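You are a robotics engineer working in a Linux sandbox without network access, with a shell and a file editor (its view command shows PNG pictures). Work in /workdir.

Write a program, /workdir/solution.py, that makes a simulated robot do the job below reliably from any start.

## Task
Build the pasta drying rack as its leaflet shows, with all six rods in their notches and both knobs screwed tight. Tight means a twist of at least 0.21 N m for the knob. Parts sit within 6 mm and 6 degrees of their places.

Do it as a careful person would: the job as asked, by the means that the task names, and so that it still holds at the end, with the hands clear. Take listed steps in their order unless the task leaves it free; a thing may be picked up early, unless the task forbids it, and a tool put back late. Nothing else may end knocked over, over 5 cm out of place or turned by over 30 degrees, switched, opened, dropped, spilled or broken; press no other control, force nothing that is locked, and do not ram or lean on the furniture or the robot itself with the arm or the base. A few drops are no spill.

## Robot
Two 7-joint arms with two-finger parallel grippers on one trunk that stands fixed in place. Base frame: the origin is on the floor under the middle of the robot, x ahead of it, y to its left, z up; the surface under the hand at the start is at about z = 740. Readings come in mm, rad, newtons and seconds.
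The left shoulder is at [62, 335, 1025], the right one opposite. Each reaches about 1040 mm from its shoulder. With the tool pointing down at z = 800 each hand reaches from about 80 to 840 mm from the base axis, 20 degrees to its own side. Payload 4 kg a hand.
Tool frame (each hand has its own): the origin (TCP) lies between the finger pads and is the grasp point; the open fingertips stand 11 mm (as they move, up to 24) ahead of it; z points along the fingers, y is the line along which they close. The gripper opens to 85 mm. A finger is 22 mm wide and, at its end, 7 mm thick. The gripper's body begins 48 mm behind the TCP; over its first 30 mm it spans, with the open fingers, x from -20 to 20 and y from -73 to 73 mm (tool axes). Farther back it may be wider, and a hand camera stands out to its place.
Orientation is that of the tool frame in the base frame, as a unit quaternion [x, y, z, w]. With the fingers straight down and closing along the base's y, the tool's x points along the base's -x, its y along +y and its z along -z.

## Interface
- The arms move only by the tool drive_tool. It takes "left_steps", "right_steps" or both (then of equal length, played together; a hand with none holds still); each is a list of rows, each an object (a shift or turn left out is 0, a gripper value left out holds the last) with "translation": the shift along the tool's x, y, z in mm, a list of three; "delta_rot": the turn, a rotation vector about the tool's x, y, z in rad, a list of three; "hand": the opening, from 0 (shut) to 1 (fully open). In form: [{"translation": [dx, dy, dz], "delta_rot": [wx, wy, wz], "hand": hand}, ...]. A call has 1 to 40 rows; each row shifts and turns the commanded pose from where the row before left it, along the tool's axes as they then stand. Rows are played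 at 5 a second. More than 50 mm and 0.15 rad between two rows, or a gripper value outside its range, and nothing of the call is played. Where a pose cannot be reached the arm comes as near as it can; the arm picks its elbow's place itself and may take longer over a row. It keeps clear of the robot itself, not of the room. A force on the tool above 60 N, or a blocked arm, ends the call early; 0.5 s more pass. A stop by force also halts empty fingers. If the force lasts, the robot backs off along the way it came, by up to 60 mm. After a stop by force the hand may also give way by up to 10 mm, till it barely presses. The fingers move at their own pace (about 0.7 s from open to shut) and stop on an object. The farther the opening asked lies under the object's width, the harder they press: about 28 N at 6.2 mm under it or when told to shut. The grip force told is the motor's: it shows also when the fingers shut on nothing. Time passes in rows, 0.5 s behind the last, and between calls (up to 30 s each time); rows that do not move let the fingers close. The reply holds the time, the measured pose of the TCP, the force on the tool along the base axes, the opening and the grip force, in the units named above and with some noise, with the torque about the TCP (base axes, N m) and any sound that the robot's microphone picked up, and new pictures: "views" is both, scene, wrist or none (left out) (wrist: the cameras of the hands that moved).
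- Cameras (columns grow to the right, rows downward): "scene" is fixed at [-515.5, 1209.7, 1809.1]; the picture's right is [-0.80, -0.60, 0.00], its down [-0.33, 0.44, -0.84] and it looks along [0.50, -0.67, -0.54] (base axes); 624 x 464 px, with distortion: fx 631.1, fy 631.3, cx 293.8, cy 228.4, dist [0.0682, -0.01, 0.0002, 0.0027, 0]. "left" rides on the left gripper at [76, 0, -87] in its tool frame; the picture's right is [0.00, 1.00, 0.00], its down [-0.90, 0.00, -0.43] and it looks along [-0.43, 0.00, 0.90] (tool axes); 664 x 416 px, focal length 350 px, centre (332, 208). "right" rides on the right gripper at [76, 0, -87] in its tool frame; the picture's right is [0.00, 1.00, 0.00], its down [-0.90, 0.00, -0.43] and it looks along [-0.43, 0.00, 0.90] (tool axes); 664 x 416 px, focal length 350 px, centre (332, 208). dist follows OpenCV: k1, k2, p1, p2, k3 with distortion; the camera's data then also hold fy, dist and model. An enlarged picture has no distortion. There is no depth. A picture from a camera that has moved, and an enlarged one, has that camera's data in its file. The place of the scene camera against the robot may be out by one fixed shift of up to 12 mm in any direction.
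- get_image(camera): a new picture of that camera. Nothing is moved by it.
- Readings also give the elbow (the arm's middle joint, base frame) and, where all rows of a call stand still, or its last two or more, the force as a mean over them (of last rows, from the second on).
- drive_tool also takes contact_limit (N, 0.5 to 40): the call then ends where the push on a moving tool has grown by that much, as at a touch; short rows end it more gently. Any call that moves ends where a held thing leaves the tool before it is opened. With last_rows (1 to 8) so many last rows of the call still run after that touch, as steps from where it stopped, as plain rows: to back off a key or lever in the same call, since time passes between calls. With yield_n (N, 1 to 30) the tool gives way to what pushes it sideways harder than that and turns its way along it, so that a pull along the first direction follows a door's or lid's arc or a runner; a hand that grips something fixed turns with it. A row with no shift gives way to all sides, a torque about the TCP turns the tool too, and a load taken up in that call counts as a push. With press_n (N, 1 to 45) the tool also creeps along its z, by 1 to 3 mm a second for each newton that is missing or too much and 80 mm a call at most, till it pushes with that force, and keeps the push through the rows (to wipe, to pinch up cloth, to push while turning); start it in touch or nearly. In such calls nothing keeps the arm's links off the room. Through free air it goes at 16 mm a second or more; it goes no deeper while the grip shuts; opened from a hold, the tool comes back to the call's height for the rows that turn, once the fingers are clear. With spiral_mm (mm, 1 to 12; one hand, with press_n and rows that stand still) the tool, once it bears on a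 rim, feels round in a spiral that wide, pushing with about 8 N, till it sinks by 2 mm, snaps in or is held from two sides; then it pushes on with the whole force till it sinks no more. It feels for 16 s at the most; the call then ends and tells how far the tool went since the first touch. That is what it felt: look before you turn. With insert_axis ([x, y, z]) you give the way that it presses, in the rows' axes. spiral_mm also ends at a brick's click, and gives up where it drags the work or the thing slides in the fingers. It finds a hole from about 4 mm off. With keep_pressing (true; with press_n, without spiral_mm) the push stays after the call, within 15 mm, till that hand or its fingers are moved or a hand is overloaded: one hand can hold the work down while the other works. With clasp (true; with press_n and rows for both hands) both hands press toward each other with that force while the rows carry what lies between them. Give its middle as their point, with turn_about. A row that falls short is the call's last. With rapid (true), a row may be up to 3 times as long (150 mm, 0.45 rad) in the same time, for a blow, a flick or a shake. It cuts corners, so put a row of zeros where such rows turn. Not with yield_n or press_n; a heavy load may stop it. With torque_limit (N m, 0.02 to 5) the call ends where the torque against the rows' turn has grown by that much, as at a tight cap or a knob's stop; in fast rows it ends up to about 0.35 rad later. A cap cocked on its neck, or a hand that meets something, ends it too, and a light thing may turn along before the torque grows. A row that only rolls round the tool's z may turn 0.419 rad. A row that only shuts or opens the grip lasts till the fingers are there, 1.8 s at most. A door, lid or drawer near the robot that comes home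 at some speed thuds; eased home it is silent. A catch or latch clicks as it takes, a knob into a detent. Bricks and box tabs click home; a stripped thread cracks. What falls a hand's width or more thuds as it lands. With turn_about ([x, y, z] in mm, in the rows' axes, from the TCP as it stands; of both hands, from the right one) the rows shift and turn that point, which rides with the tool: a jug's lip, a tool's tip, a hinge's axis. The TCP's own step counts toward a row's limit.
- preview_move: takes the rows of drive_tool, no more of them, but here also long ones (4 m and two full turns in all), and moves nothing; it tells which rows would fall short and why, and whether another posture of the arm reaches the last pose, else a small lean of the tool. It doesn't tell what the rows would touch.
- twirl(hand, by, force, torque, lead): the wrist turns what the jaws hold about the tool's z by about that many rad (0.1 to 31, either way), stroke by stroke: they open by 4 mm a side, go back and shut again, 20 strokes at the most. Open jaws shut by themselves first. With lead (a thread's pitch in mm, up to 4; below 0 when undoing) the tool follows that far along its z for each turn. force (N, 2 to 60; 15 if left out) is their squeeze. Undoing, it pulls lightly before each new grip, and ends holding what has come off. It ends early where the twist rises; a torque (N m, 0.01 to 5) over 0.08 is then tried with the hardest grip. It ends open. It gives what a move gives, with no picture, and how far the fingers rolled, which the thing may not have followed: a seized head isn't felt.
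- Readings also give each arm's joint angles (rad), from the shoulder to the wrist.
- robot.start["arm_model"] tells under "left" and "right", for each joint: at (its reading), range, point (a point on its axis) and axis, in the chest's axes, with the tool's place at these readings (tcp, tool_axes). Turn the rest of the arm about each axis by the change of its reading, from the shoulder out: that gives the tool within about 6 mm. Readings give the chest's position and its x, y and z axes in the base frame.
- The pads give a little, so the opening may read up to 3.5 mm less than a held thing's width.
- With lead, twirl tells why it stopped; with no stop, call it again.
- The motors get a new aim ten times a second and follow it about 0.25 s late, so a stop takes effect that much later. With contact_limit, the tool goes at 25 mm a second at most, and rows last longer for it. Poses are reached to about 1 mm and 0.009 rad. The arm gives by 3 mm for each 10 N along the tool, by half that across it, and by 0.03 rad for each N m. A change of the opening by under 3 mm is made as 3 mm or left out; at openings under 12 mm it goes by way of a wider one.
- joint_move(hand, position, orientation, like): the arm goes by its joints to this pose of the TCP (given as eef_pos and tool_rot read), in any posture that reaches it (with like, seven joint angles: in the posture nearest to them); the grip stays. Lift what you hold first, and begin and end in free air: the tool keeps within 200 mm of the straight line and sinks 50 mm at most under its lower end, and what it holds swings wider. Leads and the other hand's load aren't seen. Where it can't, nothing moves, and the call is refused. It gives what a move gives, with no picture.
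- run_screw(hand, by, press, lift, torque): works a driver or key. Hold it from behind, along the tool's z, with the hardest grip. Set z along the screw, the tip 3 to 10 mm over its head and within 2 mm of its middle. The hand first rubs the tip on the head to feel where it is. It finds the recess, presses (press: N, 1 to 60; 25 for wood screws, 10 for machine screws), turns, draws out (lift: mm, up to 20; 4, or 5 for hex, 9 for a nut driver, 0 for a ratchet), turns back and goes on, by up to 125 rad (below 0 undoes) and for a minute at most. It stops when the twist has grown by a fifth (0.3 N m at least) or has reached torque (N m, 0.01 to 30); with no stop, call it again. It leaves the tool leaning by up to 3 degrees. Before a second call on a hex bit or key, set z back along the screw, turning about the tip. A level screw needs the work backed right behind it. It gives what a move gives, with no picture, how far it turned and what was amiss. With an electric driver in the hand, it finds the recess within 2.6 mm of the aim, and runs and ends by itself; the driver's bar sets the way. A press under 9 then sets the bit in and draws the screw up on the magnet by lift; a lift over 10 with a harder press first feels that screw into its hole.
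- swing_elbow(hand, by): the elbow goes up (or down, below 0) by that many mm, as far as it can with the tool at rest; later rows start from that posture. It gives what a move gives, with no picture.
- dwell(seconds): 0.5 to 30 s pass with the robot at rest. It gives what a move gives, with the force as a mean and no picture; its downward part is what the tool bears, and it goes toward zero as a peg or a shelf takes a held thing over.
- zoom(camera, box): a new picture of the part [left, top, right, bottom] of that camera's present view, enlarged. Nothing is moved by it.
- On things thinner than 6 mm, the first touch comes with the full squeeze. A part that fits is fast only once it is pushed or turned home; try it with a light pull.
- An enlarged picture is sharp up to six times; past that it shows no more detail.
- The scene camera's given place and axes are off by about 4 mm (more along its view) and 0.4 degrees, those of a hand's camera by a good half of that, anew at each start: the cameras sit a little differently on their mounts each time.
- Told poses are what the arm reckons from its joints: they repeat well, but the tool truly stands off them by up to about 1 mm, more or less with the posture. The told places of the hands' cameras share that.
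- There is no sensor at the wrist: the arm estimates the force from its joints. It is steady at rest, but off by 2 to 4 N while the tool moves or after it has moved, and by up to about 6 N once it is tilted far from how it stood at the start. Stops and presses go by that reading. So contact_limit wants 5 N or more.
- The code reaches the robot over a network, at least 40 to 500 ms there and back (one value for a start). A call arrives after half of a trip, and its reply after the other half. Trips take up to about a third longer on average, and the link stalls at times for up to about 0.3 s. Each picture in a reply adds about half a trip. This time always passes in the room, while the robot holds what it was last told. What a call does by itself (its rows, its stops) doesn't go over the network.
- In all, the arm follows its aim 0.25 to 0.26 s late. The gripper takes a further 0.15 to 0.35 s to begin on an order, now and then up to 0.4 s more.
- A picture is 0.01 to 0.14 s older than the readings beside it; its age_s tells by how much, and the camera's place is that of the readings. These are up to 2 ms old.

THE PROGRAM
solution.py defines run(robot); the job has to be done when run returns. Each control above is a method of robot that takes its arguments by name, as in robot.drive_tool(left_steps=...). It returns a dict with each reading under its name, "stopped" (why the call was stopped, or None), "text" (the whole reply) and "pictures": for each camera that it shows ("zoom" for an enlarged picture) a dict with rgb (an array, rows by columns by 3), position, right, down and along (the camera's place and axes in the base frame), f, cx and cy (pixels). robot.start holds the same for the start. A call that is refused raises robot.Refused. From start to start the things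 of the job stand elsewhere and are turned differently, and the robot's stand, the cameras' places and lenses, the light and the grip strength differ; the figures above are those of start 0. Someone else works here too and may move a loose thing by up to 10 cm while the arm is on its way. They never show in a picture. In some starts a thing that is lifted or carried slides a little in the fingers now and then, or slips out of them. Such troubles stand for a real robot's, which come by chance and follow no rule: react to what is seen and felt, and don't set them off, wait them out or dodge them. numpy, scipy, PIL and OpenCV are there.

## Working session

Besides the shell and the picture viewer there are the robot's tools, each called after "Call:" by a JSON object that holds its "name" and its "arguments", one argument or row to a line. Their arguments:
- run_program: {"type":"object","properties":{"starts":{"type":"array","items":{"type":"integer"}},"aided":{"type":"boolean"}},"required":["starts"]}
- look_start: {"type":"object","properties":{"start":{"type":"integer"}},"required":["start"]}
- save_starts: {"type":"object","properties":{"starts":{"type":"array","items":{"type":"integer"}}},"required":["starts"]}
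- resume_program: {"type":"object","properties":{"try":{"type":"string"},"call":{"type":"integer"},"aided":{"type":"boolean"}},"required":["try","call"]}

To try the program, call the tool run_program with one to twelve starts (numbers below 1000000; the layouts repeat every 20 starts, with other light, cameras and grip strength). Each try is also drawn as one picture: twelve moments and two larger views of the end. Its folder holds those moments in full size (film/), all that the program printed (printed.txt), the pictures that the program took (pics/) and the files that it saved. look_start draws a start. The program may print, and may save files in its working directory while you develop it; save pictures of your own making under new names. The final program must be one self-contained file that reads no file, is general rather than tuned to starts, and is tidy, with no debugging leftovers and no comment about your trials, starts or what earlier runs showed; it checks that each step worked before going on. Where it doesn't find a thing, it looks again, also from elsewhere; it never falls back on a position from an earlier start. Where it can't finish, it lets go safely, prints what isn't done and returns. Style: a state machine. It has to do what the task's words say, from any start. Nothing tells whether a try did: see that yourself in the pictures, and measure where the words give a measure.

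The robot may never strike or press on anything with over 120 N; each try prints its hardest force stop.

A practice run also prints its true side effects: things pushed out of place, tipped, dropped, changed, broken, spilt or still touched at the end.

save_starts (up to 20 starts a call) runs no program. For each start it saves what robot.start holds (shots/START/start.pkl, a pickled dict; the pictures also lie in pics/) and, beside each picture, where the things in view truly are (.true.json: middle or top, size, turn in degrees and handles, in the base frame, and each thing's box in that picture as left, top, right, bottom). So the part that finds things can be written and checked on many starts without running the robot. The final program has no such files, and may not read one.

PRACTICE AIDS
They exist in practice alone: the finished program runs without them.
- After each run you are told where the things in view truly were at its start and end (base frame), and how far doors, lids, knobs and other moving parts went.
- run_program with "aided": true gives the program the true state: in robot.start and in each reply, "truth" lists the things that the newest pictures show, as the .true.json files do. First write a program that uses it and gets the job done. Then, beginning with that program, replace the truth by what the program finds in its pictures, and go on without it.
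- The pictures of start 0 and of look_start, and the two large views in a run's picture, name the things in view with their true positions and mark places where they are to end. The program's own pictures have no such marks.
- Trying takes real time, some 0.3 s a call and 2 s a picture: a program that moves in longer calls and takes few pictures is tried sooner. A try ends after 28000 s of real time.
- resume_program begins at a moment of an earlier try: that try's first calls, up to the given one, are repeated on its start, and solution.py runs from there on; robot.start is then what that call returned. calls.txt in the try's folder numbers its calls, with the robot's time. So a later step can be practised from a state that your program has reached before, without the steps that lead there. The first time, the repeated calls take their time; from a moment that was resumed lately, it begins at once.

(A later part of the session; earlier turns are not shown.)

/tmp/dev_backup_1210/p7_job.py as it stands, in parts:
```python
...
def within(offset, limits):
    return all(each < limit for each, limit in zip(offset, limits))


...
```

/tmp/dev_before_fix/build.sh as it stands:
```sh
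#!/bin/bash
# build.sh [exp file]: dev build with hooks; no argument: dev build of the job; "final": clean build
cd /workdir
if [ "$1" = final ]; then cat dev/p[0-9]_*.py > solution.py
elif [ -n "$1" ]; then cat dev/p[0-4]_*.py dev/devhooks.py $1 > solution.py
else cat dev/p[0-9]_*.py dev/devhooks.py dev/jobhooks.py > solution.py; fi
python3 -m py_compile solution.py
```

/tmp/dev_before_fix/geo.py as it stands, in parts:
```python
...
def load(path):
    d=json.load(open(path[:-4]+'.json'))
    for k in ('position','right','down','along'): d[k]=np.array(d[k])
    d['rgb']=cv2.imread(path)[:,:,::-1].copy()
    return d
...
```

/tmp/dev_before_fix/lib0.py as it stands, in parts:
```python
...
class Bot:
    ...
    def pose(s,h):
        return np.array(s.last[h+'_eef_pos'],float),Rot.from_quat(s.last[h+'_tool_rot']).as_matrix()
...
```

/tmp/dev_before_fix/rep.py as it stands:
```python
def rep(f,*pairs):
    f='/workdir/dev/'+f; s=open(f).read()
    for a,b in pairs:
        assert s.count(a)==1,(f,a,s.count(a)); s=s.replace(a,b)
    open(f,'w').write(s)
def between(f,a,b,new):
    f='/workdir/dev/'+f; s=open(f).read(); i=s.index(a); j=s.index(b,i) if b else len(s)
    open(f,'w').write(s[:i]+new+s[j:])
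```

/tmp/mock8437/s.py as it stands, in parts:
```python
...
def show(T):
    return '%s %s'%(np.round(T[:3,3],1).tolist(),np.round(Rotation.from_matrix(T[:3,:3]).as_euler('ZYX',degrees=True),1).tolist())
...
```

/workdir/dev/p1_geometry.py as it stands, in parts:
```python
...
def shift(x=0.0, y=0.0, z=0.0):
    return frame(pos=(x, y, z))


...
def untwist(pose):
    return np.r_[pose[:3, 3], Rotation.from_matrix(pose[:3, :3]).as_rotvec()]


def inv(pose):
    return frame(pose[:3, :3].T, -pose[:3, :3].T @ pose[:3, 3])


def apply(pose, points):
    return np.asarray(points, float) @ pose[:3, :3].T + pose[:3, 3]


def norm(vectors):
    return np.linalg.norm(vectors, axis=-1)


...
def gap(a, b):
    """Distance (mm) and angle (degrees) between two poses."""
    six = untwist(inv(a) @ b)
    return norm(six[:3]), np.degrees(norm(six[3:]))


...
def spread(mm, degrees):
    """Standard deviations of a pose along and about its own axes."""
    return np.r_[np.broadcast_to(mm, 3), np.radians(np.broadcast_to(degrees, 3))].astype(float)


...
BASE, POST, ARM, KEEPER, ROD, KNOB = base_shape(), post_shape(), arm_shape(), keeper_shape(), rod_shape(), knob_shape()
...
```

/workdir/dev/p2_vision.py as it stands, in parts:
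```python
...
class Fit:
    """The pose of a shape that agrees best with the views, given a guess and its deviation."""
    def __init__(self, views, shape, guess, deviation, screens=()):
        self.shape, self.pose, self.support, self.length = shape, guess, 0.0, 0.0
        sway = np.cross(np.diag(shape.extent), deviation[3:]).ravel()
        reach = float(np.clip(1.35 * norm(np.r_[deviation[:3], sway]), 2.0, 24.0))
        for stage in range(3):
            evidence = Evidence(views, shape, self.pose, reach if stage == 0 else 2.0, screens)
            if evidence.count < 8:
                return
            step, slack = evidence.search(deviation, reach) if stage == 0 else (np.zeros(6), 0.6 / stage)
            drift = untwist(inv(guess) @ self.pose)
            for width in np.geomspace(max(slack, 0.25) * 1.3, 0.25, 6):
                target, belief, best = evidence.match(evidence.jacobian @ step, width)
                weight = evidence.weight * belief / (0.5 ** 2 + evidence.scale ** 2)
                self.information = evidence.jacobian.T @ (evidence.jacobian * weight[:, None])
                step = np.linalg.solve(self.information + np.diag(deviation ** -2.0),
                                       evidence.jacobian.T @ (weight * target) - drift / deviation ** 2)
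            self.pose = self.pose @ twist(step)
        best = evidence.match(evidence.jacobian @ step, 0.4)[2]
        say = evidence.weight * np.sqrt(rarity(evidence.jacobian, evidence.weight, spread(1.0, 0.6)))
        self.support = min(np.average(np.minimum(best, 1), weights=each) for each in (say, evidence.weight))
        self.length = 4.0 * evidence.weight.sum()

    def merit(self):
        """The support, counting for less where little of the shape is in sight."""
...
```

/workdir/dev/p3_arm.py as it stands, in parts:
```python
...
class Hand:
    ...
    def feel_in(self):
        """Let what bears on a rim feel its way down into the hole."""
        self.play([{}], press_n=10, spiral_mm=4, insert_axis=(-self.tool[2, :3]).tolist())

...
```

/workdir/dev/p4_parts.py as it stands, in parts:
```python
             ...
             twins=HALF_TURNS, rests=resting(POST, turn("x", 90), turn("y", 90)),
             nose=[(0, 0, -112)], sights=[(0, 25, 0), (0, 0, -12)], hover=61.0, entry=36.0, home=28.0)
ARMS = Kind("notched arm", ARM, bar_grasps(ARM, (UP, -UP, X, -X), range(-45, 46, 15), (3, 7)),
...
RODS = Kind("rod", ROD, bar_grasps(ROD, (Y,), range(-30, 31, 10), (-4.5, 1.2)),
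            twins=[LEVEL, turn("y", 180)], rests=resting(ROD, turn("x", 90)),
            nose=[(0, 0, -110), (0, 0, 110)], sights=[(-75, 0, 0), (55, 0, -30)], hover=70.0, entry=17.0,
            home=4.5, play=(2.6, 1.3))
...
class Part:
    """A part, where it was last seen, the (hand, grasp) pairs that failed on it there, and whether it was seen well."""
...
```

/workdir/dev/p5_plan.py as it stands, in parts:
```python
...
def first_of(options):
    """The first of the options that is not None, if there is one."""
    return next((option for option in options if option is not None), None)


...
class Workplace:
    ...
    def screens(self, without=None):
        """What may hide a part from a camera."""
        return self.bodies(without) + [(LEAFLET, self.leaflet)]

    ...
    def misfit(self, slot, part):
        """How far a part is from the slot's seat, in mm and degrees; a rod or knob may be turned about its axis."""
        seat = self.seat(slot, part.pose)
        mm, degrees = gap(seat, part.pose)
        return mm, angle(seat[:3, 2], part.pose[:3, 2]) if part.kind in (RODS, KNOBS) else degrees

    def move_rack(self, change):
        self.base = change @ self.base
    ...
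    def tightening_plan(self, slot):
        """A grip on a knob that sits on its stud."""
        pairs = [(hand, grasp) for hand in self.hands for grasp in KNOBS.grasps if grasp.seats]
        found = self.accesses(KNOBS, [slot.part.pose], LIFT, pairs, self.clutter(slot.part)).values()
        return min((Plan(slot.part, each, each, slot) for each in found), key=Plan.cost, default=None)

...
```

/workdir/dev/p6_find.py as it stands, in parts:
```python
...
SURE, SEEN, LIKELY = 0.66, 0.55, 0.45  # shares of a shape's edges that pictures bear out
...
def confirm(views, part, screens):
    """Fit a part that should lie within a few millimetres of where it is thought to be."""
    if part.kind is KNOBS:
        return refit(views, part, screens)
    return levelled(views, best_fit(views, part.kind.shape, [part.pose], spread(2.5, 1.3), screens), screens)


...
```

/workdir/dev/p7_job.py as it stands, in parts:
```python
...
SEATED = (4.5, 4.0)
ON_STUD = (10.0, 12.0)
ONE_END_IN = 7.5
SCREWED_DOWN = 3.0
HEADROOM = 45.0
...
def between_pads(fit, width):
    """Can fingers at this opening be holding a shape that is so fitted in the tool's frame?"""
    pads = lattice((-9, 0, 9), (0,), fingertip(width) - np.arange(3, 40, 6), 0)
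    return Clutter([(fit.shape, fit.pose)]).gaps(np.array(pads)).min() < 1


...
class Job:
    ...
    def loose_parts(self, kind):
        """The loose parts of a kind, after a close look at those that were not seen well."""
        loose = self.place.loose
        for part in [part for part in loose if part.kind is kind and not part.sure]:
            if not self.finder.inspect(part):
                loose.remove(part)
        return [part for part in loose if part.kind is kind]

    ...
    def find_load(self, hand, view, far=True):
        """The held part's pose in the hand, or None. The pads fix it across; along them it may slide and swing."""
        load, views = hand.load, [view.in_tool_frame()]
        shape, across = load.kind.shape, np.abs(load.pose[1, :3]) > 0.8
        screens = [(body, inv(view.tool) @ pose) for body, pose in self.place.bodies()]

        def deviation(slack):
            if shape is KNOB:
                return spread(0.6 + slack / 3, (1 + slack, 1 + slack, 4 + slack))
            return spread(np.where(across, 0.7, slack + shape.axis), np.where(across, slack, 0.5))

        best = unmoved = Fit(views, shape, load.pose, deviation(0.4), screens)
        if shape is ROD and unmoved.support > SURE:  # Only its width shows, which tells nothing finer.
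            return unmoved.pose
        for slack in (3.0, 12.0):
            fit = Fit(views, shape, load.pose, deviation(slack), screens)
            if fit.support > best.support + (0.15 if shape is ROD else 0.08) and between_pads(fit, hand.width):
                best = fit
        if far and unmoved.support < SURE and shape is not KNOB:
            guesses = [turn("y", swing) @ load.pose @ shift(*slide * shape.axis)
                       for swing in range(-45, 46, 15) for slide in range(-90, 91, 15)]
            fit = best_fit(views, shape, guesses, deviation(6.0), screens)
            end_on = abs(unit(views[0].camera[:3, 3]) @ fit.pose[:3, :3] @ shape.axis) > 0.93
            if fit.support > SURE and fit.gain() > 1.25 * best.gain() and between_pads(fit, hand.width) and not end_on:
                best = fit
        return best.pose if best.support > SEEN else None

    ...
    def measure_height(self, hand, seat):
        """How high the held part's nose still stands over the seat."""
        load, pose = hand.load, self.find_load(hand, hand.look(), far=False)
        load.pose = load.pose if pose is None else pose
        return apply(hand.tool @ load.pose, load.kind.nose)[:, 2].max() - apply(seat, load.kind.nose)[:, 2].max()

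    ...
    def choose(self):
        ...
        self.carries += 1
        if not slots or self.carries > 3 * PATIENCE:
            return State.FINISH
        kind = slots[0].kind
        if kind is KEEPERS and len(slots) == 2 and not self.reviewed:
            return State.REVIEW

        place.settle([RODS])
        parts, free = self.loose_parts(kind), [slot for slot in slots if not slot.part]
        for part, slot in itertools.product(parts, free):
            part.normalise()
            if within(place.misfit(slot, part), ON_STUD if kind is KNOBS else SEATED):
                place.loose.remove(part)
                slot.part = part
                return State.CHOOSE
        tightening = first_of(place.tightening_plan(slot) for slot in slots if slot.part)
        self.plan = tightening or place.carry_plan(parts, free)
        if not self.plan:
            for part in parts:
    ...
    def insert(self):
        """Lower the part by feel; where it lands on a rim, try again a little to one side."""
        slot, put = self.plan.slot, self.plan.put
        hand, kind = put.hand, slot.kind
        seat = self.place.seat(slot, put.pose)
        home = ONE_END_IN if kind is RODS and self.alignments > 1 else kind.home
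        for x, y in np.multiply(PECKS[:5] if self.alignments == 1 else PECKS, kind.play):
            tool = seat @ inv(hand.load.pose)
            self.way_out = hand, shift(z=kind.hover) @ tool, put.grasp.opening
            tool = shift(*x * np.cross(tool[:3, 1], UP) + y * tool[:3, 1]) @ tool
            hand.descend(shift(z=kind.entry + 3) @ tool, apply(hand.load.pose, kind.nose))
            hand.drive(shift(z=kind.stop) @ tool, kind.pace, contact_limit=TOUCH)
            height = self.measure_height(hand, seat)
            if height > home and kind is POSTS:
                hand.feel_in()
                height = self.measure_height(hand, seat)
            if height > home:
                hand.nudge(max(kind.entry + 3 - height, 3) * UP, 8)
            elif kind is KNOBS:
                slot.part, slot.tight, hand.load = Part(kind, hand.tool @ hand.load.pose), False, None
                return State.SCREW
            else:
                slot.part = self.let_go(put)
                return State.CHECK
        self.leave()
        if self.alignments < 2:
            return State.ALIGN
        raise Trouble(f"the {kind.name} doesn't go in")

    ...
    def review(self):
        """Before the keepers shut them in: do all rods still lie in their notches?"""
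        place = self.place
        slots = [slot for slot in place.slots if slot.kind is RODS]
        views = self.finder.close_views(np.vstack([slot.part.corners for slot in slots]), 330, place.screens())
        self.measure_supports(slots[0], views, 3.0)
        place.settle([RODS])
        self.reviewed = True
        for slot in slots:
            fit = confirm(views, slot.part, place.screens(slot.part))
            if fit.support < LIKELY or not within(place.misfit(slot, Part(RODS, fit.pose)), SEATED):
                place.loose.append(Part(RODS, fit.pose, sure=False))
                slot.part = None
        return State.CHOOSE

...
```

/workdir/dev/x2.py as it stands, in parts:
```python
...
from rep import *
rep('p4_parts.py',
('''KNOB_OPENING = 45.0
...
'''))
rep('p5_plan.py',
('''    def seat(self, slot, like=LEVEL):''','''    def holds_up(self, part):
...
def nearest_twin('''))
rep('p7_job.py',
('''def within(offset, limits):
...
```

```bash
cd /workdir; export OMP_NUM_THREADS=1; cp -r dev /tmp/dev_before_024; cat > /tmp/e.py <<'EOF'
import sys; sys.path.insert(0,'dev')
from rep import *
rep('p2_vision.py',
('''        self.length = 4.0 * evidence.weight.sum()

''','''        self.length, self.jacobian = 4.0 * evidence.weight.sum(), evidence.jacobian

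    def difference(self, pose):
        """How far (mm) the edges in the pictures stand at most from where they would at this other pose."""
        return np.abs(self.jacobian @ untwist(inv(self.pose) @ pose)).max()

'''))
rep('p7_job.py',
('''        if shape is ROD and unmoved.support > SURE:  # Only its width shows, which tells nothing finer.
            return unmoved.pose
        for slack in (3.0, 12.0):
            fit = Fit(views, shape, load.pose, deviation(slack), screens)
            if fit.support > best.support + (0.15 if shape is ROD else 0.08) and between_pads(fit, hand.width):
                best = fit
''','''        if shape is ROD and unmoved.support > SURE:  # Only its width shows, which tells nothing finer.
            return unmoved.pose
        for slack in (3.0, 12.0):
            fit = Fit(views, shape, load.pose, deviation(slack), screens)
            if fit.support > best.support + (0.15 if shape is ROD else 0.08) and between_pads(fit, hand.width):
                # Light on a post's rounded edges can make it look nearer or farther, but moves neither of its ends.
                if shape is not POST or unmoved.support < SURE or fit.difference(unmoved.pose) > 1.5:
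                    best = fit
'''),
('''                hand.feel_in()
                height = self.measure_height(hand, seat)
''','''                hand.feel_in()
                height = self.measure_height(hand, seat)
                if home < height < ON_RIM:  # On the rim it can be pushed up between the fingers, which doesn't show.
                    hand.load.pose = inv(hand.tool) @ shift(z=ON_RIM - height) @ hand.tool @ hand.load.pose
                    height = ON_RIM
'''),
('''ONE_END_IN = 7.5
''','''ON_RIM = 33.5
ONE_END_IN = 7.5
'''),
('''        parts, free = self.loose_parts(kind), [slot for slot in slots if not slot.part]
        for part, slot in itertools.product(parts, free):
''','''        parts, free = self.loose_parts(kind), [slot for slot in slots if not slot.part]
        for part, slot in itertools.product(parts, [slot for slot in place.slots if slot.kind is kind and not slot.part]):
'''),
('''            fit = confirm(views, slot.part, place.screens(slot.part))
            if fit.support < LIKELY or not within(place.misfit(slot, Part(RODS, fit.pose)), SEATED):
                place.loose.append(Part(RODS, fit.pose, sure=False))
                slot.part = None
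''','''            if Fit(views, ROD, slot.part.pose, spread((1, 1, 1.5), 0.4), place.screens(slot.part)).support < SEEN:
                place.loose.append(Part(RODS, slot.part.pose, sure=False))
                slot.part = None
'''))
rep('p5_plan.py',
('''        mm, degrees = gap(seat, part.pose)
        return mm,''','''        mm, degrees = gap(seat, part.pose)
        if part.kind is RODS:  # With both ends down in line, the notches' back walls have placed it lengthwise.
            mm = norm(apply(inv(seat) @ part.pose, RODS.nose)[:, :2].ravel()) / np.sqrt(2)
        return mm,'''))
rep('p4_parts.py',('entry=36.0, home=28.0','entry=36.0, home=25.0'))
EOF
python3 /tmp/e.py; awk 'length>120{print FILENAME": "FNR}' dev/p*_*.py; grep -n "def choose" -A36 dev/p7_job.py
```

```text
dev/p7_job.py: 193
175:    def choose(self):
176-        """Settle on the next part, its slot, the hand and the grip."""
177-        place = self.place
178-        if self.stale:
179-            return State.SURVEY
180-        done = sum(slot.done for slot in place.slots)
181-        if done > self.progress:
182-            self.progress, self.troubles, self.carries = done, 0, 0
183-        slots = place.open_slots()
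184-        self.carries += 1
185-        if not slots or self.carries > 3 * PATIENCE:
186-            return State.FINISH
187-        kind = slots[0].kind
188-        if kind is KEEPERS and len(slots) == 2 and not self.reviewed:
189-            return State.REVIEW
190-
191-        place.settle([RODS])
192-        parts, free = self.loose_parts(kind), [slot for slot in slots if not slot.part]
193-        for part, slot in itertools.product(parts, [slot for slot in place.slots if slot.kind is kind and not slot.part]):
194-            part.normalise()
195-            if within(place.misfit(slot, part), ON_STUD if kind is KNOBS else SEATED):
196-                place.loose.remove(part)
197-                slot.part = part
198-                return State.CHOOSE
199-        tightening = first_of(place.tightening_plan(slot) for slot in slots if slot.part)
200-        self.plan = tightening or place.carry_plan(parts, free)
201-        if not self.plan:
202-            for part in parts:
203-                part.failed, part.sure = (), False
204-            parts = self.loose_parts(kind)
205-            self.plan = place.carry_plan(parts, free) or place.shove_plan(parts)
206-        if not self.plan:
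207-            raise Trouble(f"no {kind.name} is in sight that can be gripped and brought to its place")
208-        return State.APPROACH
209-
210-    def approach(self):
211-        """Go to the part and see whether it and its neighbours still lie so that the grip will do."""
```

```bash
cd /workdir; export OMP_NUM_THREADS=1; cat > /tmp/e.py <<'EOF'
import sys; sys.path.insert(0,'dev')
from rep import *
rep('p7_job.py',
('''        parts, free = self.loose_parts(kind), [slot for slot in slots if not slot.part]
        for part, slot in itertools.product(parts, [slot for slot in place.slots if slot.kind is kind and not slot.part]):
''','''        parts, empty = self.loose_parts(kind), [slot for slot in place.slots if slot.kind is kind and not slot.part]
        for part, slot in itertools.product(parts, empty):
'''),
('''        tightening = first_of(place.tightening_plan(slot) for slot in slots if slot.part)
''','''        free = [slot for slot in slots if not slot.part]
        tightening = first_of(place.tightening_plan(slot) for slot in slots if slot.part)
'''))
EOF
python3 /tmp/e.py; awk 'length>120{print FILENAME": "FNR}' dev/p*_*.py; dev/build.sh; time python3 dev/mock.py 15 4 0 2>&1 | tail -12
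```

```text
1005 The rack is built and both knobs are tight.
15 sim 1005 s, calls 727, pics 152, real 14 s, built 14 /tmp/mock9538
1239 The rack is built and both knobs are tight.
4 sim 1239 s, calls 862, pics 168, real 114 s, built 14 /tmp/mock9538
1177 The rack is built and both knobs are tight.
0 sim 1177 s, calls 790, pics 156, real 22 s, built 14 /tmp/mock9538
real	2m29.941s
user	2m29.499s
sys	0m0.314s
```

Call:
{"name": "run_program", "arguments": {
  "starts": [88,90,92,93,96,99,101,102,103,104,105,107],
  "aided": false
}}

```text
start 88: the program ran to its end; ended at 1601 s after 901 calls; force stops 0; side effects: none; picture: runs/024_start88/film.png
truly, at the start (base frame, mm): rack base middle [394.0, 158.0, 767.0], turned 26.0 degrees; post middle [446.0, 355.0, 764.0], turned 90.0 degrees; notched arm middle [449.0, 485.0, 761.0], turned -90.0 degrees; keeper strip middle [507.0, -155.0, 763.0], turned -180.0 degrees; post middle [446.0, 417.0, 764.0], turned 90.0 degrees; notched arm middle [449.0, 549.0, 761.0], turned -90.0 degrees; keeper strip middle [552.0, -155.0, 763.0], turned -180.0 degrees; rod middle [278.0, -155.0, 764.0], turned -90.0 degrees; rod middle [315.0, -155.0, 764.0], turned -90.0 degrees; rod middle [352.0, -155.0, 764.0], turned -90.0 degrees; rod middle [389.0, -155.0, 764.0], turned -90.0 degrees; rod middle [426.0, -155.0, 764.0], turned -90.0 degrees; rod middle [463.0, -155.0, 764.0], turned -90.0 degrees; knob middle [258.0, 333.0, 760.0], turned 37.0 degrees; knob middle [266.0, 430.0, 760.0], turned 126.0 degrees; rod board middle [419.0, -155.0, 753.0], turned -90.0 degrees
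truly, at the end (base frame, mm): rack base middle [394.0, 158.0, 767.0], turned 26.0 degrees; post middle [290.0, 107.0, 870.0], turned -154.0 degrees; notched arm middle [290.0, 107.0, 949.0], turned 27.0 degrees; keeper strip middle [290.0, 107.0, 965.0], turned 26.0 degrees; post middle [497.0, 208.0, 870.0], turned 27.0 degrees; notched arm middle [497.0, 208.0, 949.0], turned -152.0 degrees; keeper strip middle [497.0, 208.0, 965.0], turned -152.0 degrees; rod middle [423.0, 103.0, 953.0], turned -154.0 degrees; rod middle [366.0, 213.0, 953.0], turned 26.0 degrees; rod middle [437.0, 72.0, 953.0], turned -154.0 degrees; rod middle [350.0, 243.0, 953.0], turned 26.0 degrees; rod middle [382.0, 183.0, 953.0], turned 26.0 degrees; rod middle [408.0, 133.0, 953.0], turned -154.0 degrees; knob middle [290.0, 107.0, 980.0], turned 48.0 degrees; knob middle [497.0, 208.0, 980.0], turned 3.0 degrees
1601 The rack is built and both knobs are tight.

start 90: the program ran to its end; ended at 2007 s after 975 calls; force stops 0; side effects: none; picture: runs/024_start90/film.png
truly, at the start (base frame, mm): rack base middle [436.0, 167.0, 767.0], turned -93.0 degrees; post middle [441.0, 373.0, 764.0], turned 93.0 degrees; notched arm middle [438.0, 503.0, 761.0], turned -87.0 degrees; keeper strip middle [498.0, -154.0, 763.0], turned 180.0 degrees; post middle [438.0, 435.0, 764.0], turned 93.0 degrees; notched arm middle [360.0, 591.0, 761.0], turned -84.0 degrees; keeper strip middle [543.0, -154.0, 763.0], turned 180.0 degrees; rod middle [269.0, -152.0, 764.0], turned -90.0 degrees; rod middle [306.0, -152.0, 764.0], turned -90.0 degrees; rod middle [343.0, -153.0, 764.0], turned -90.0 degrees; rod middle [380.0, -153.0, 764.0], turned -90.0 degrees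; rod middle [417.0, -153.0, 764.0], turned -90.0 degrees; rod middle [454.0, -153.0, 764.0], turned -90.0 degrees; knob middle [270.0, 508.0, 760.0], turned -82.0 degrees; knob middle [292.0, 317.0, 755.0], turned -170.0 degrees; rod board middle [410.0, -153.0, 753.0], turned -90.0 degrees
truly, at the end (base frame, mm): rack base middle [437.0, 169.0, 767.0], turned -93.0 degrees; post middle [444.0, 283.0, 870.0], turned -92.0 degrees; notched arm middle [444.0, 283.0, 949.0], turned -91.0 degrees; keeper strip middle [430.0, 54.0, 965.0], turned 88.0 degrees; post middle [430.0, 54.0, 870.0], turned 87.0 degrees; notched arm middle [430.0, 54.0, 949.0], turned 88.0 degrees; keeper strip middle [444.0, 283.0, 965.0], turned 89.0 degrees; rod middle [465.0, 168.0, 953.0], turned 87.0 degrees; rod middle [499.0, 167.0, 953.0], turned -93.0 degrees; rod middle [409.0, 170.0, 953.0], turned 87.0 degrees; rod middle [533.0, 163.0, 953.0], turned -93.0 degrees; rod middle [341.0, 172.0, 953.0], turned -93.0 degrees; rod middle [375.0, 171.0, 953.0], turned -93.0 degrees; knob middle [430.0, 54.0, 980.0], turned 109.0 degrees; knob middle [444.0, 283.0, 980.0], turned -116.0 degrees
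2006 The rack is built and both knobs are tight.

start 92: the program ran to its end; ended at 1955 s after 945 calls; force stops 0; side effects: none; picture: runs/024_start92/film.png
truly, at the start (base frame, mm): rack base middle [413.0, 86.0, 767.0], turned -97.0 degrees; post middle [446.0, 305.0, 764.0], turned 90.0 degrees; notched arm middle [449.0, 435.0, 761.0], turned -90.0 degrees; keeper strip middle [505.0, -214.0, 763.0], turned -180.0 degrees; post middle [446.0, 367.0, 764.0], turned 90.0 degrees; notched arm middle [380.0, 546.0, 759.0], turned -75.0 degrees; keeper strip middle [550.0, -213.0, 763.0], turned -180.0 degrees; rod middle [276.0, -215.0, 764.0], turned -90.0 degrees; rod middle [313.0, -215.0, 764.0], turned -90.0 degrees; rod middle [350.0, -215.0, 764.0], turned -90.0 degrees; rod middle [387.0, -214.0, 764.0], turned -90.0 degrees; rod middle [424.0, -214.0, 764.0], turned -90.0 degrees; rod middle [461.0, -214.0, 764.0], turned -90.0 degrees; knob middle [228.0, 422.0, 755.0], turned 103.0 degrees; knob middle [301.0, 298.0, 760.0], turned -95.0 degrees; rod board middle [417.0, -214.0, 753.0], turned -90.0 degrees
truly, at the end (base frame, mm): rack base middle [413.0, 86.0, 767.0], turned -97.0 degrees; post middle [426.0, 201.0, 870.0], turned -96.0 degrees; notched arm middle [399.0, -28.0, 949.0], turned 84.0 degrees; keeper strip middle [399.0, -28.0, 965.0], turned 84.0 degrees; post middle [399.0, -28.0, 870.0], turned 83.0 degrees; notched arm middle [426.0, 201.0, 949.0], turned -95.0 degrees; keeper strip middle [426.0, 201.0, 965.0], turned 84.0 degrees; rod middle [475.0, 81.0, 953.0], turned -97.0 degrees; rod middle [351.0, 94.0, 953.0], turned 83.0 degrees; rod middle [508.0, 77.0, 953.0], turned -97.0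 degrees; rod middle [317.0, 97.0, 953.0], turned 83.0 degrees; rod middle [441.0, 85.0, 953.0], turned -97.0 degrees; rod middle [385.0, 90.0, 953.0], turned -97.0 degrees; knob middle [426.0, 201.0, 980.0], turned -119.0 degrees; knob middle [399.0, -28.0, 980.0], turned 106.0 degrees
1955 The rack is built and both knobs are tight.

start 93: the program ran to its end; ended at 2081 s after 1105 calls; force stops 0; side effects: none; picture: runs/024_start93/film.png
truly, at the start (base frame, mm): rack base middle [404.0, 86.0, 767.0], turned -110.0 degrees; post middle [437.0, 329.0, 764.0], turned 92.0 degrees; notched arm middle [436.0, 459.0, 761.0], turned -88.0 degrees; keeper strip middle [495.0, -244.0, 763.0], turned 175.0 degrees; post middle [435.0, 391.0, 764.0], turned 92.0 degrees; notched arm middle [433.0, 523.0, 761.0], turned -88.0 degrees; keeper strip middle [540.0, -248.0, 763.0], turned 175.0 degrees; rod middle [267.0, -223.0, 764.0], turned -95.0 degrees; rod middle [304.0, -226.0, 764.0], turned -95.0 degrees; rod middle [341.0, -230.0, 764.0], turned -95.0 degrees; rod middle [378.0, -233.0, 764.0], turned -95.0 degrees; rod middle [415.0, -237.0, 764.0], turned -95.0 degrees; rod middle [451.0, -240.0, 764.0], turned -95.0 degrees; knob middle [280.0, 521.0, 760.0], turned -60.0 degrees; knob middle [257.0, 402.0, 760.0], turned 136.0 degrees; rod board middle [408.0, -236.0, 753.0], turned -95.0 degrees
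truly, at the end (base frame, mm): rack base middle [393.0, 77.0, 767.0], turned -113.0 degrees; post middle [437.0, 183.0, 870.0], turned -112.0 degrees; notched arm middle [349.0, -29.0, 949.0], turned 68.0 degrees; keeper strip middle [349.0, -29.0, 965.0], turned 68.0 degrees; post middle [349.0, -29.0, 870.0], turned 67.0 degrees; notched arm middle [437.0, 183.0, 949.0], turned -111.0 degrees; keeper strip middle [437.0, 183.0, 965.0], turned 69.0 degrees; rod middle [450.0, 54.0, 953.0], turned -113.0 degrees; rod middle [335.0, 99.0, 953.0], turned -113.0 degrees; rod middle [420.0, 68.0, 953.0], turned -113.0 degrees; rod middle [303.0, 111.0, 953.0], turned -113.0 degrees; rod middle [482.0, 40.0, 953.0], turned 67.0 degrees; rod middle [367.0, 87.0, 953.0], turned 67.0 degrees; knob middle [349.0, -29.0, 980.0], turned 135.0 degrees; knob middle [437.0, 183.0, 980.0], turned -89.0 degrees
536 CHECK: the base is not where it was
703 APPROACH: the notched arm is not where it was
2081 The rack is built and both knobs are tight.

start 96: the program ran to its end; ended at 1666 s after 920 calls; force stops 0; side effects: none; picture: runs/024_start96/film.png
truly, at the start (base frame, mm): rack base middle [405.0, 135.0, 767.0], turned -150.0 degrees; post middle [446.0, 355.0, 764.0], turned 90.0 degrees; notched arm middle [343.0, 569.0, 761.0], turned -1.0 degrees; keeper strip middle [494.0, -163.0, 763.0], turned 179.0 degrees; post middle [446.0, 417.0, 764.0], turned 90.0 degrees; notched arm middle [527.0, 597.0, 758.0], turned 98.0 degrees; keeper strip middle [539.0, -164.0, 763.0], turned 179.0 degrees; rod middle [265.0, -161.0, 764.0], turned -91.0 degrees; rod middle [302.0, -161.0, 764.0], turned -91.0 degrees; rod middle [339.0, -162.0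, 764.0], turned -91.0 degrees; rod middle [376.0, -162.0, 764.0], turned -91.0 degrees; rod middle [413.0, -162.0, 764.0], turned -91.0 degrees; rod middle [450.0, -163.0, 764.0], turned -91.0 degrees; knob middle [508.0, 519.0, 760.0], turned -132.0 degrees; knob middle [495.0, 463.0, 760.0], turned 14.0 degrees; rod board middle [406.0, -162.0, 753.0], turned -91.0 degrees
truly, at the end (base frame, mm): rack base middle [391.0, 145.0, 767.0], turned -141.0 degrees; post middle [301.0, 73.0, 870.0], turned -142.0 degrees; notched arm middle [301.0, 73.0, 949.0], turned 40.0 degrees; keeper strip middle [301.0, 73.0, 965.0], turned -140.0 degrees; post middle [481.0, 216.0, 870.0], turned 39.0 degrees; notched arm middle [481.0, 216.0, 949.0], turned -141.0 degrees; keeper strip middle [481.0, 216.0, 965.0], turned -141.0 degrees; rod middle [351.0, 192.0, 953.0], turned 38.0 degrees; rod middle [452.0, 70.0, 953.0], turned 39.0 degrees; rod middle [329.0, 219.0, 953.0], turned 38.0 degrees; rod middle [429.0, 96.0, 953.0], turned 38.0 degrees; rod middle [407.0, 122.0, 953.0], turned -141.0 degrees; rod middle [372.0, 166.0, 953.0], turned -142.0 degrees; knob middle [301.0, 73.0, 980.0], turned -24.0 degrees; knob middle [481.0, 216.0, 980.0], turned -165.0 degrees
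1576 CHECK: a keeper strip of the rack is not where it was
1666 The rack is built and both knobs are tight.

start 99: the program ran to its end; ended at 1885 s after 906 calls; force stops 0; side effects: none; picture: runs/024_start99/film.png
truly, at the start (base frame, mm): rack base middle [397.0, 180.0, 767.0], turned 174.0 degrees; post middle [426.0, 368.0, 764.0], turned 88.0 degrees; notched arm middle [433.0, 497.0, 761.0], turned -92.0 degrees; keeper strip middle [500.0, -134.0, 763.0], turned -177.0 degrees; post middle [428.0, 429.0, 764.0], turned 88.0 degrees; notched arm middle [435.0, 561.0, 761.0], turned -92.0 degrees; keeper strip middle [545.0, -132.0, 763.0], turned -177.0 degrees; rod middle [271.0, -144.0, 764.0], turned -87.0 degrees; rod middle [308.0, -143.0, 764.0], turned -87.0 degrees; rod middle [345.0, -141.0, 764.0], turned -87.0 degrees; rod middle [382.0, -139.0, 764.0], turned -87.0 degrees; rod middle [419.0, -138.0, 764.0], turned -87.0 degrees; rod middle [456.0, -136.0, 764.0], turned -87.0 degrees; knob middle [247.0, 572.0, 760.0], turned -168.0 degrees; knob middle [261.0, 454.0, 760.0], turned -84.0 degrees; pasta rack leaflet middle [707.0, 125.0, 873.0], turned -96.0 degrees
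truly, at the end (base frame, mm): rack base middle [397.0, 180.0, 767.0], turned 175.0 degrees; post middle [512.0, 168.0, 870.0], turned -6.0 degrees; notched arm middle [283.0, 191.0, 949.0], turned -3.0 degrees; keeper strip middle [512.0, 168.0, 965.0], turned -5.0 degrees; post middle [283.0, 191.0, 870.0], turned 176.0 degrees; notched arm middle [512.0, 168.0, 949.0], turned 175.0 degrees; keeper strip middle [283.0, 191.0, 965.0], turned 176.0 degrees; rod middle [393.0, 118.0, 953.0], turned -6.0 degrees; rod middle [402.0, 241.0, 953.0], turned -6.0 degrees; rod middle [391.0, 84.0, 953.0], turned -6.0 degrees; rod middle [405.0, 275.0, 953.0], turned -6.0 degrees; rod middle [394.0, 152.0, 953.0], turned -6.0 degrees; rod middle [398.0, 207.0, 953.0], turned 174.0 degrees; knob middle [512.0, 168.0, 980.0], turned -164.0 degrees; knob middle [283.0, 191.0, 980.0], turned 152.0 degrees
1885 The rack is built and both knobs are tight.

start 101: the program ran to its end; ended at 1759 s after 978 calls; force stops 0; side effects: none; picture: runs/024_start101/film.png
truly, at the start (base frame, mm): rack base middle [417.0, 122.0, 767.0], turned -88.0 degrees; post middle [446.0, 355.0, 764.0], turned 90.0 degrees; notched arm middle [449.0, 485.0, 761.0], turned -90.0 degrees; keeper strip middle [493.0, -178.0, 763.0], turned -175.0 degrees; post middle [446.0, 417.0, 764.0], turned 90.0 degrees; notched arm middle [449.0, 549.0, 761.0], turned -90.0 degrees; keeper strip middle [538.0, -174.0, 763.0], turned -175.0 degrees; rod middle [265.0, -196.0, 764.0], turned -85.0 degrees; rod middle [301.0, -193.0, 764.0], turned -85.0 degrees; rod middle [338.0, -190.0, 764.0], turned -85.0 degrees; rod middle [375.0, -187.0, 764.0], turned -85.0 degrees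; rod middle [412.0, -184.0, 764.0], turned -85.0 degrees; rod middle [449.0, -181.0, 764.0], turned -85.0 degrees; knob middle [243.0, 527.0, 755.0], turned -12.0 degrees; knob middle [259.0, 409.0, 760.0], turned 91.0 degrees; pasta rack leaflet middle [738.0, 164.0, 873.0], turned -89.0 degrees
truly, at the end (base frame, mm): rack base middle [417.0, 122.0, 767.0], turned -88.0 degrees; post middle [413.0, 237.0, 870.0], turned -87.0 degrees; notched arm middle [422.0, 8.0, 949.0], turned 94.0 degrees; keeper strip middle [422.0, 8.0, 965.0], turned 93.0 degrees; post middle [422.0, 8.0, 870.0], turned 93.0 degrees; notched arm middle [413.0, 237.0, 949.0], turned -86.0 degrees; keeper strip middle [413.0, 237.0, 965.0], turned 94.0 degrees; rod middle [390.0, 121.0, 953.0], turned -88.0 degrees; rod middle [446.0, 125.0, 953.0], turned -88.0 degrees; rod middle [480.0, 126.0, 953.0], turned 92.0 degrees; rod middle [514.0, 127.0, 953.0], turned 92.0 degrees; rod middle [322.0, 115.0, 953.0], turned -88.0 degrees; rod middle [356.0, 118.0, 953.0], turned -88.0 degrees; knob middle [422.0, 8.0, 980.0], turned -19.0 degrees; knob middle [413.0, 237.0, 980.0], turned 160.0 degrees
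1759 The rack is built and both knobs are tight.

start 102: the program ran to its end; ended at 1593 s after 945 calls; force stops 0; side effects: none; picture: runs/024_start102/film.png
truly, at the start (base frame, mm): rack base middle [396.0, 149.0, 767.0], turned -105.0 degrees; post middle [444.0, 362.0, 764.0], turned 92.0 degrees; notched arm middle [441.0, 492.0, 761.0], turned -88.0 degrees; keeper strip middle [516.0, -227.0, 763.0], turned 178.0 degrees; post middle [441.0, 424.0, 764.0], turned 92.0 degrees; notched arm middle [363.0, 587.0, 761.0], turned 93.0 degrees; keeper strip middle [561.0, -229.0, 763.0], turned 178.0 degrees; rod middle [287.0, -219.0, 764.0], turned -92.0 degrees; rod middle [324.0, -220.0, 764.0], turned -92.0 degrees; rod middle [361.0, -222.0, 764.0], turned -92.0 degrees; rod middle [398.0, -223.0, 764.0], turned -92.0 degrees; rod middle [435.0, -224.0, 764.0], turned -92.0 degrees; rod middle [472.0, -226.0, 764.0], turned -92.0 degrees; knob middle [299.0, 376.0, 760.0], turned -174.0 degrees; knob middle [250.0, 414.0, 760.0], turned 1.0 degrees; rod board middle [428.0, -224.0, 753.0], turned -92.0 degrees
truly, at the end (base frame, mm): rack base middle [396.0, 150.0, 767.0], turned -105.0 degrees; post middle [367.0, 38.0, 870.0], turned -105.0 degrees; notched arm middle [425.0, 261.0, 949.0], turned -103.0 degrees; keeper strip middle [367.0, 38.0, 965.0], turned 76.0 degrees; post middle [425.0, 261.0, 870.0], turned -104.0 degrees; notched arm middle [367.0, 38.0, 949.0], turned 76.0 degrees; keeper strip middle [425.0, 261.0, 965.0], turned -103.0 degrees; rod middle [456.0, 135.0, 953.0], turned 75.0 degrees; rod middle [336.0, 165.0, 953.0], turned -105.0 degrees; rod middle [424.0, 144.0, 953.0], turned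 -105.0 degrees; rod middle [489.0, 125.0, 953.0], turned 75.0 degrees; rod middle [303.0, 172.0, 953.0], turned -105.0 degrees; rod middle [369.0, 157.0, 953.0], turned -105.0 degrees; knob middle [425.0, 261.0, 980.0], turned 143.0 degrees; knob middle [367.0, 38.0, 980.0], turned -37.0 degrees
1594 The rack is built and both knobs are tight.

start 103: the program ran to its end; ended at 1078 s after 776 calls; force stops 0; side effects: none; picture: runs/024_start103/film.png
truly, at the start (base frame, mm): rack base middle [436.0, 143.0, 767.0], turned -84.0 degrees; post middle [446.0, 355.0, 764.0], turned 90.0 degrees; notched arm middle [449.0, 485.0, 761.0], turned -90.0 degrees; keeper strip middle [501.0, -165.0, 763.0], turned 179.0 degrees; post middle [446.0, 417.0, 764.0], turned 90.0 degrees; notched arm middle [240.0, 556.0, 757.0], turned -174.0 degrees; keeper strip middle [546.0, -165.0, 763.0], turned 179.0 degrees; rod middle [272.0, -161.0, 764.0], turned -91.0 degrees; rod middle [309.0, -161.0, 764.0], turned -91.0 degrees; rod middle [346.0, -162.0, 764.0], turned -91.0 degrees; rod middle [383.0, -163.0, 764.0], turned -91.0 degrees; rod middle [420.0, -163.0, 764.0], turned -91.0 degrees; rod middle [457.0, -164.0, 764.0], turned -91.0 degrees; knob middle [283.0, 340.0, 760.0], turned 66.0 degrees; knob middle [520.0, 602.0, 755.0], turned 172.0 degrees; pasta rack leaflet middle [721.0, 177.0, 873.0], turned -89.0 degrees
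truly, at the end (base frame, mm): rack base middle [436.0, 143.0, 767.0], turned -84.0 degrees; post middle [424.0, 257.0, 870.0], turned -84.0 degrees; notched arm middle [449.0, 28.0, 949.0], turned 96.0 degrees; keeper strip middle [505.0, -165.0, 763.0], turned 179.0 degrees; post middle [449.0, 28.0, 870.0], turned 96.0 degrees; notched arm middle [424.0, 257.0, 949.0], turned -84.0 degrees; keeper strip middle [545.0, -165.0, 763.0], turned 179.0 degrees; rod middle [498.0, 149.0, 953.0], turned -84.0 degrees; rod middle [375.0, 135.0, 953.0], turned 96.0 degrees; rod middle [532.0, 154.0, 953.0], turned -84.0 degrees; rod middle [341.0, 133.0, 953.0], turned -84.0 degrees; rod middle [464.0, 145.0, 953.0], turned 96.0 degrees; rod middle [409.0, 140.0, 953.0], turned -84.0 degrees; knob middle [283.0, 340.0, 760.0], turned 66.0 degrees; knob middle [520.0, 602.0, 755.0], turned 172.0 degrees
824 PICK: the keeper strip slipped out of the right hand
1078 Not done: keeper strip (2), knob (2)

start 104: the program crashed; ended at 1486 s after 868 calls; force stops 0; side effects: none; picture: runs/024_start104/film.png
truly, at the start (base frame, mm): rack base middle [386.0, 133.0, 767.0], turned 163.0 degrees; post middle [431.0, 362.0, 764.0], turned 88.0 degrees; notched arm middle [438.0, 492.0, 761.0], turned -92.0 degrees; keeper strip middle [506.0, -185.0, 763.0], turned 180.0 degrees; post middle [433.0, 424.0, 764.0], turned 88.0 degrees; notched arm middle [349.0, 594.0, 761.0], turned 91.0 degrees; keeper strip middle [551.0, -185.0, 763.0], turned 180.0 degrees; rod middle [277.0, -184.0, 764.0], turned -90.0 degrees; rod middle [314.0, -184.0, 764.0], turned -90.0 degrees; rod middle [351.0, -184.0, 764.0], turned -90.0 degrees; rod middle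 [388.0, -184.0, 764.0], turned -90.0 degrees; rod middle [425.0, -184.0, 764.0], turned -90.0 degrees; rod middle [462.0, -185.0, 764.0], turned -90.0 degrees; knob middle [285.0, 399.0, 760.0], turned 25.0 degrees; knob middle [235.0, 311.0, 755.0], turned -170.0 degrees; pasta rack leaflet middle [742.0, 142.0, 873.0], turned -79.0 degrees
truly, at the end (base frame, mm): rack base middle [386.0, 133.0, 767.0], turned 164.0 degrees; post middle [497.0, 100.0, 870.0], turned -16.0 degrees; notched arm middle [497.0, 100.0, 949.0], turned 163.0 degrees; keeper strip middle [497.0, 100.0, 965.0], turned -16.0 degrees; post middle [276.0, 165.0, 870.0], turned 163.0 degrees; notched arm middle [276.0, 165.0, 949.0], turned -17.0 degrees; keeper strip middle [276.0, 166.0, 965.0], turned 163.0 degrees; rod middle [359.0, 40.0, 953.0], turned -16.0 degrees; rod middle [414.0, 225.0, 953.0], turned -17.0 degrees; rod middle [404.0, 192.0, 953.0], turned -16.0 degrees; rod middle [368.0, 73.0, 953.0], turned -16.0 degrees; rod middle [379.0, 106.0, 953.0], turned -16.0 degrees; rod middle [394.0, 160.0, 953.0], turned 164.0 degrees; knob middle [449.0, 301.0, 750.0], turned -31.0 degrees; knob middle [233.0, 312.0, 755.0], turned -170.0 degrees; post board middle [408.0, 463.0, 753.0], turned -92.0 degrees
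296 PICK: the fingers met something on their way to the post
1452 LAY_DOWN: it found no way there; nothing moved
Traceback (most recent call last):
  File "solution.py", line 2457, in run
    try: Job(spy).run()
         ~~~~~~~~~~~~^^
  File "solution.py", line 1867, in run
    state = getattr(self, state.name.lower())()
  File "solution.py", line 2393, in g
    return f(self)
  File "solution.py", line 1979, in survey
    self.finder.survey()
    ~~~~~~~~~~~~~~~~~~^^
  File "solution.py", line 1689, in survey
    self.find_rack(views)
    ~~~~~~~~~~~~~~^^^^^^^
  File "solution.py", line 1713, in find_rack
    leaflet = find_leaflet(views)
  File "solution.py", line 1515, in find_leaflet
    places = Plane(views, TABLE_Z).sweep(np.arange(-36, 37, 1.5), Layers.leaflet, 6, (60, 300, 90))
             ~~~~~^^^^^^^^^^^^^^^^
  File "solution.py", line 1399, in __init__
    layers /= np.maximum(layers[..., :1], 1)
                         ~~~~~~^^^^^^^^^
TypeError: 'int' object is not subscriptable

start 105: the program ran to its end; ended at 1761 s after 949 calls; force stops 0; side effects: none; picture: runs/024_start105/film.png
truly, at the start (base frame, mm): rack base middle [445.0, 125.0, 767.0], turned -163.0 degrees; post middle [496.0, 305.0, 764.0], turned 90.0 degrees; notched arm middle [499.0, 435.0, 761.0], turned -90.0 degrees; keeper strip middle [541.0, -162.0, 763.0], turned -178.0 degrees; post middle [496.0, 367.0, 764.0], turned 90.0 degrees; notched arm middle [545.0, 523.0, 761.0], turned -68.0 degrees; keeper strip middle [586.0, -160.0, 763.0], turned -178.0 degrees; rod middle [312.0, -171.0, 764.0], turned -88.0 degrees; rod middle [349.0, -170.0, 764.0], turned -88.0 degrees; rod middle [386.0, -168.0, 764.0], turned -88.0 degrees; rod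 middle [423.0, -167.0, 764.0], turned -88.0 degrees; rod middle [460.0, -165.0, 764.0], turned -88.0 degrees; rod middle [497.0, -164.0, 764.0], turned -88.0 degrees; knob middle [285.0, 299.0, 755.0], turned -84.0 degrees; knob middle [366.0, 522.0, 760.0], turned -76.0 degrees; rod board middle [453.0, -165.0, 753.0], turned -88.0 degrees
truly, at the end (base frame, mm): rack base middle [445.0, 125.0, 767.0], turned -163.0 degrees; post middle [335.0, 92.0, 870.0], turned -162.0 degrees; notched arm middle [335.0, 92.0, 949.0], turned 19.0 degrees; keeper strip middle [555.0, 158.0, 965.0], turned 17.0 degrees; post middle [555.0, 159.0, 870.0], turned 17.0 degrees; notched arm middle [555.0, 159.0, 949.0], turned -162.0 degrees; keeper strip middle [335.0, 92.0, 965.0], turned -161.0 degrees; rod middle [424.0, 184.0, 953.0], turned 17.0 degrees; rod middle [464.0, 66.0, 953.0], turned -163.0 degrees; rod middle [475.0, 34.0, 953.0], turned -163.0 degrees; rod middle [416.0, 217.0, 953.0], turned 17.0 degrees; rod middle [452.0, 99.0, 953.0], turned 17.0 degrees; rod middle [435.0, 152.0, 953.0], turned -163.0 degrees; knob middle [335.0, 92.0, 980.0], turned -6.0 degrees; knob middle [555.0, 159.0, 980.0], turned 84.0 degrees
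1761 The rack is built and both knobs are tight.

start 107: the program ran to its end; ended at 2018 s after 1062 calls; force stops 0; side effects: none; picture: runs/024_start107/film.png
truly, at the start (base frame, mm): rack base middle [432.0, 129.0, 767.0], turned -94.0 degrees; post middle [437.0, 346.0, 764.0], turned 89.0 degrees; notched arm middle [442.0, 476.0, 761.0], turned -91.0 degrees; keeper strip middle [487.0, -195.0, 763.0], turned 178.0 degrees; post middle [438.0, 408.0, 764.0], turned 89.0 degrees; notched arm middle [383.0, 559.0, 761.0], turned 111.0 degrees; keeper strip middle [532.0, -196.0, 763.0], turned 178.0 degrees; rod middle [258.0, -189.0, 764.0], turned -92.0 degrees; rod middle [295.0, -190.0, 764.0], turned -92.0 degrees; rod middle [332.0, -191.0, 764.0], turned -92.0 degrees; rod middle [369.0, -192.0, 764.0], turned -92.0 degrees; rod middle [406.0, -193.0, 764.0], turned -92.0 degrees; rod middle [443.0, -194.0, 764.0], turned -92.0 degrees; knob middle [287.0, 303.0, 755.0], turned -180.0 degrees; knob middle [250.0, 452.0, 760.0], turned -17.0 degrees; pasta rack leaflet middle [719.0, 216.0, 873.0], turned -82.0 degrees
truly, at the end (base frame, mm): rack base middle [432.0, 129.0, 767.0], turned -94.0 degrees; post middle [440.0, 244.0, 870.0], turned -93.0 degrees; notched arm middle [423.0, 15.0, 949.0], turned 87.0 degrees; keeper strip middle [440.0, 244.0, 965.0], turned 88.0 degrees; post middle [423.0, 15.0, 870.0], turned 86.0 degrees; notched arm middle [440.0, 244.0, 949.0], turned -92.0 degrees; keeper strip middle [423.0, 15.0, 965.0], turned 87.0 degrees; rod middle [528.0, 123.0, 953.0], turned 86.0 degrees; rod middle [336.0, 134.0, 953.0], turned -94.0 degrees; rod middle [404.0, 131.0, 953.0],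 turned 86.0 degrees; rod middle [494.0, 126.0, 953.0], turned 86.0 degrees; rod middle [370.0, 133.0, 953.0], turned -94.0 degrees; rod middle [460.0, 129.0, 953.0], turned -94.0 degrees; knob middle [423.0, 15.0, 980.0], turned 108.0 degrees; knob middle [440.0, 244.0, 980.0], turned 154.0 degrees
275 PICK: the fingers missed the post
1570 CHOOSE: no knob is in sight that can be gripped and brought to its place
2018 The rack is built and both knobs are tight.
```

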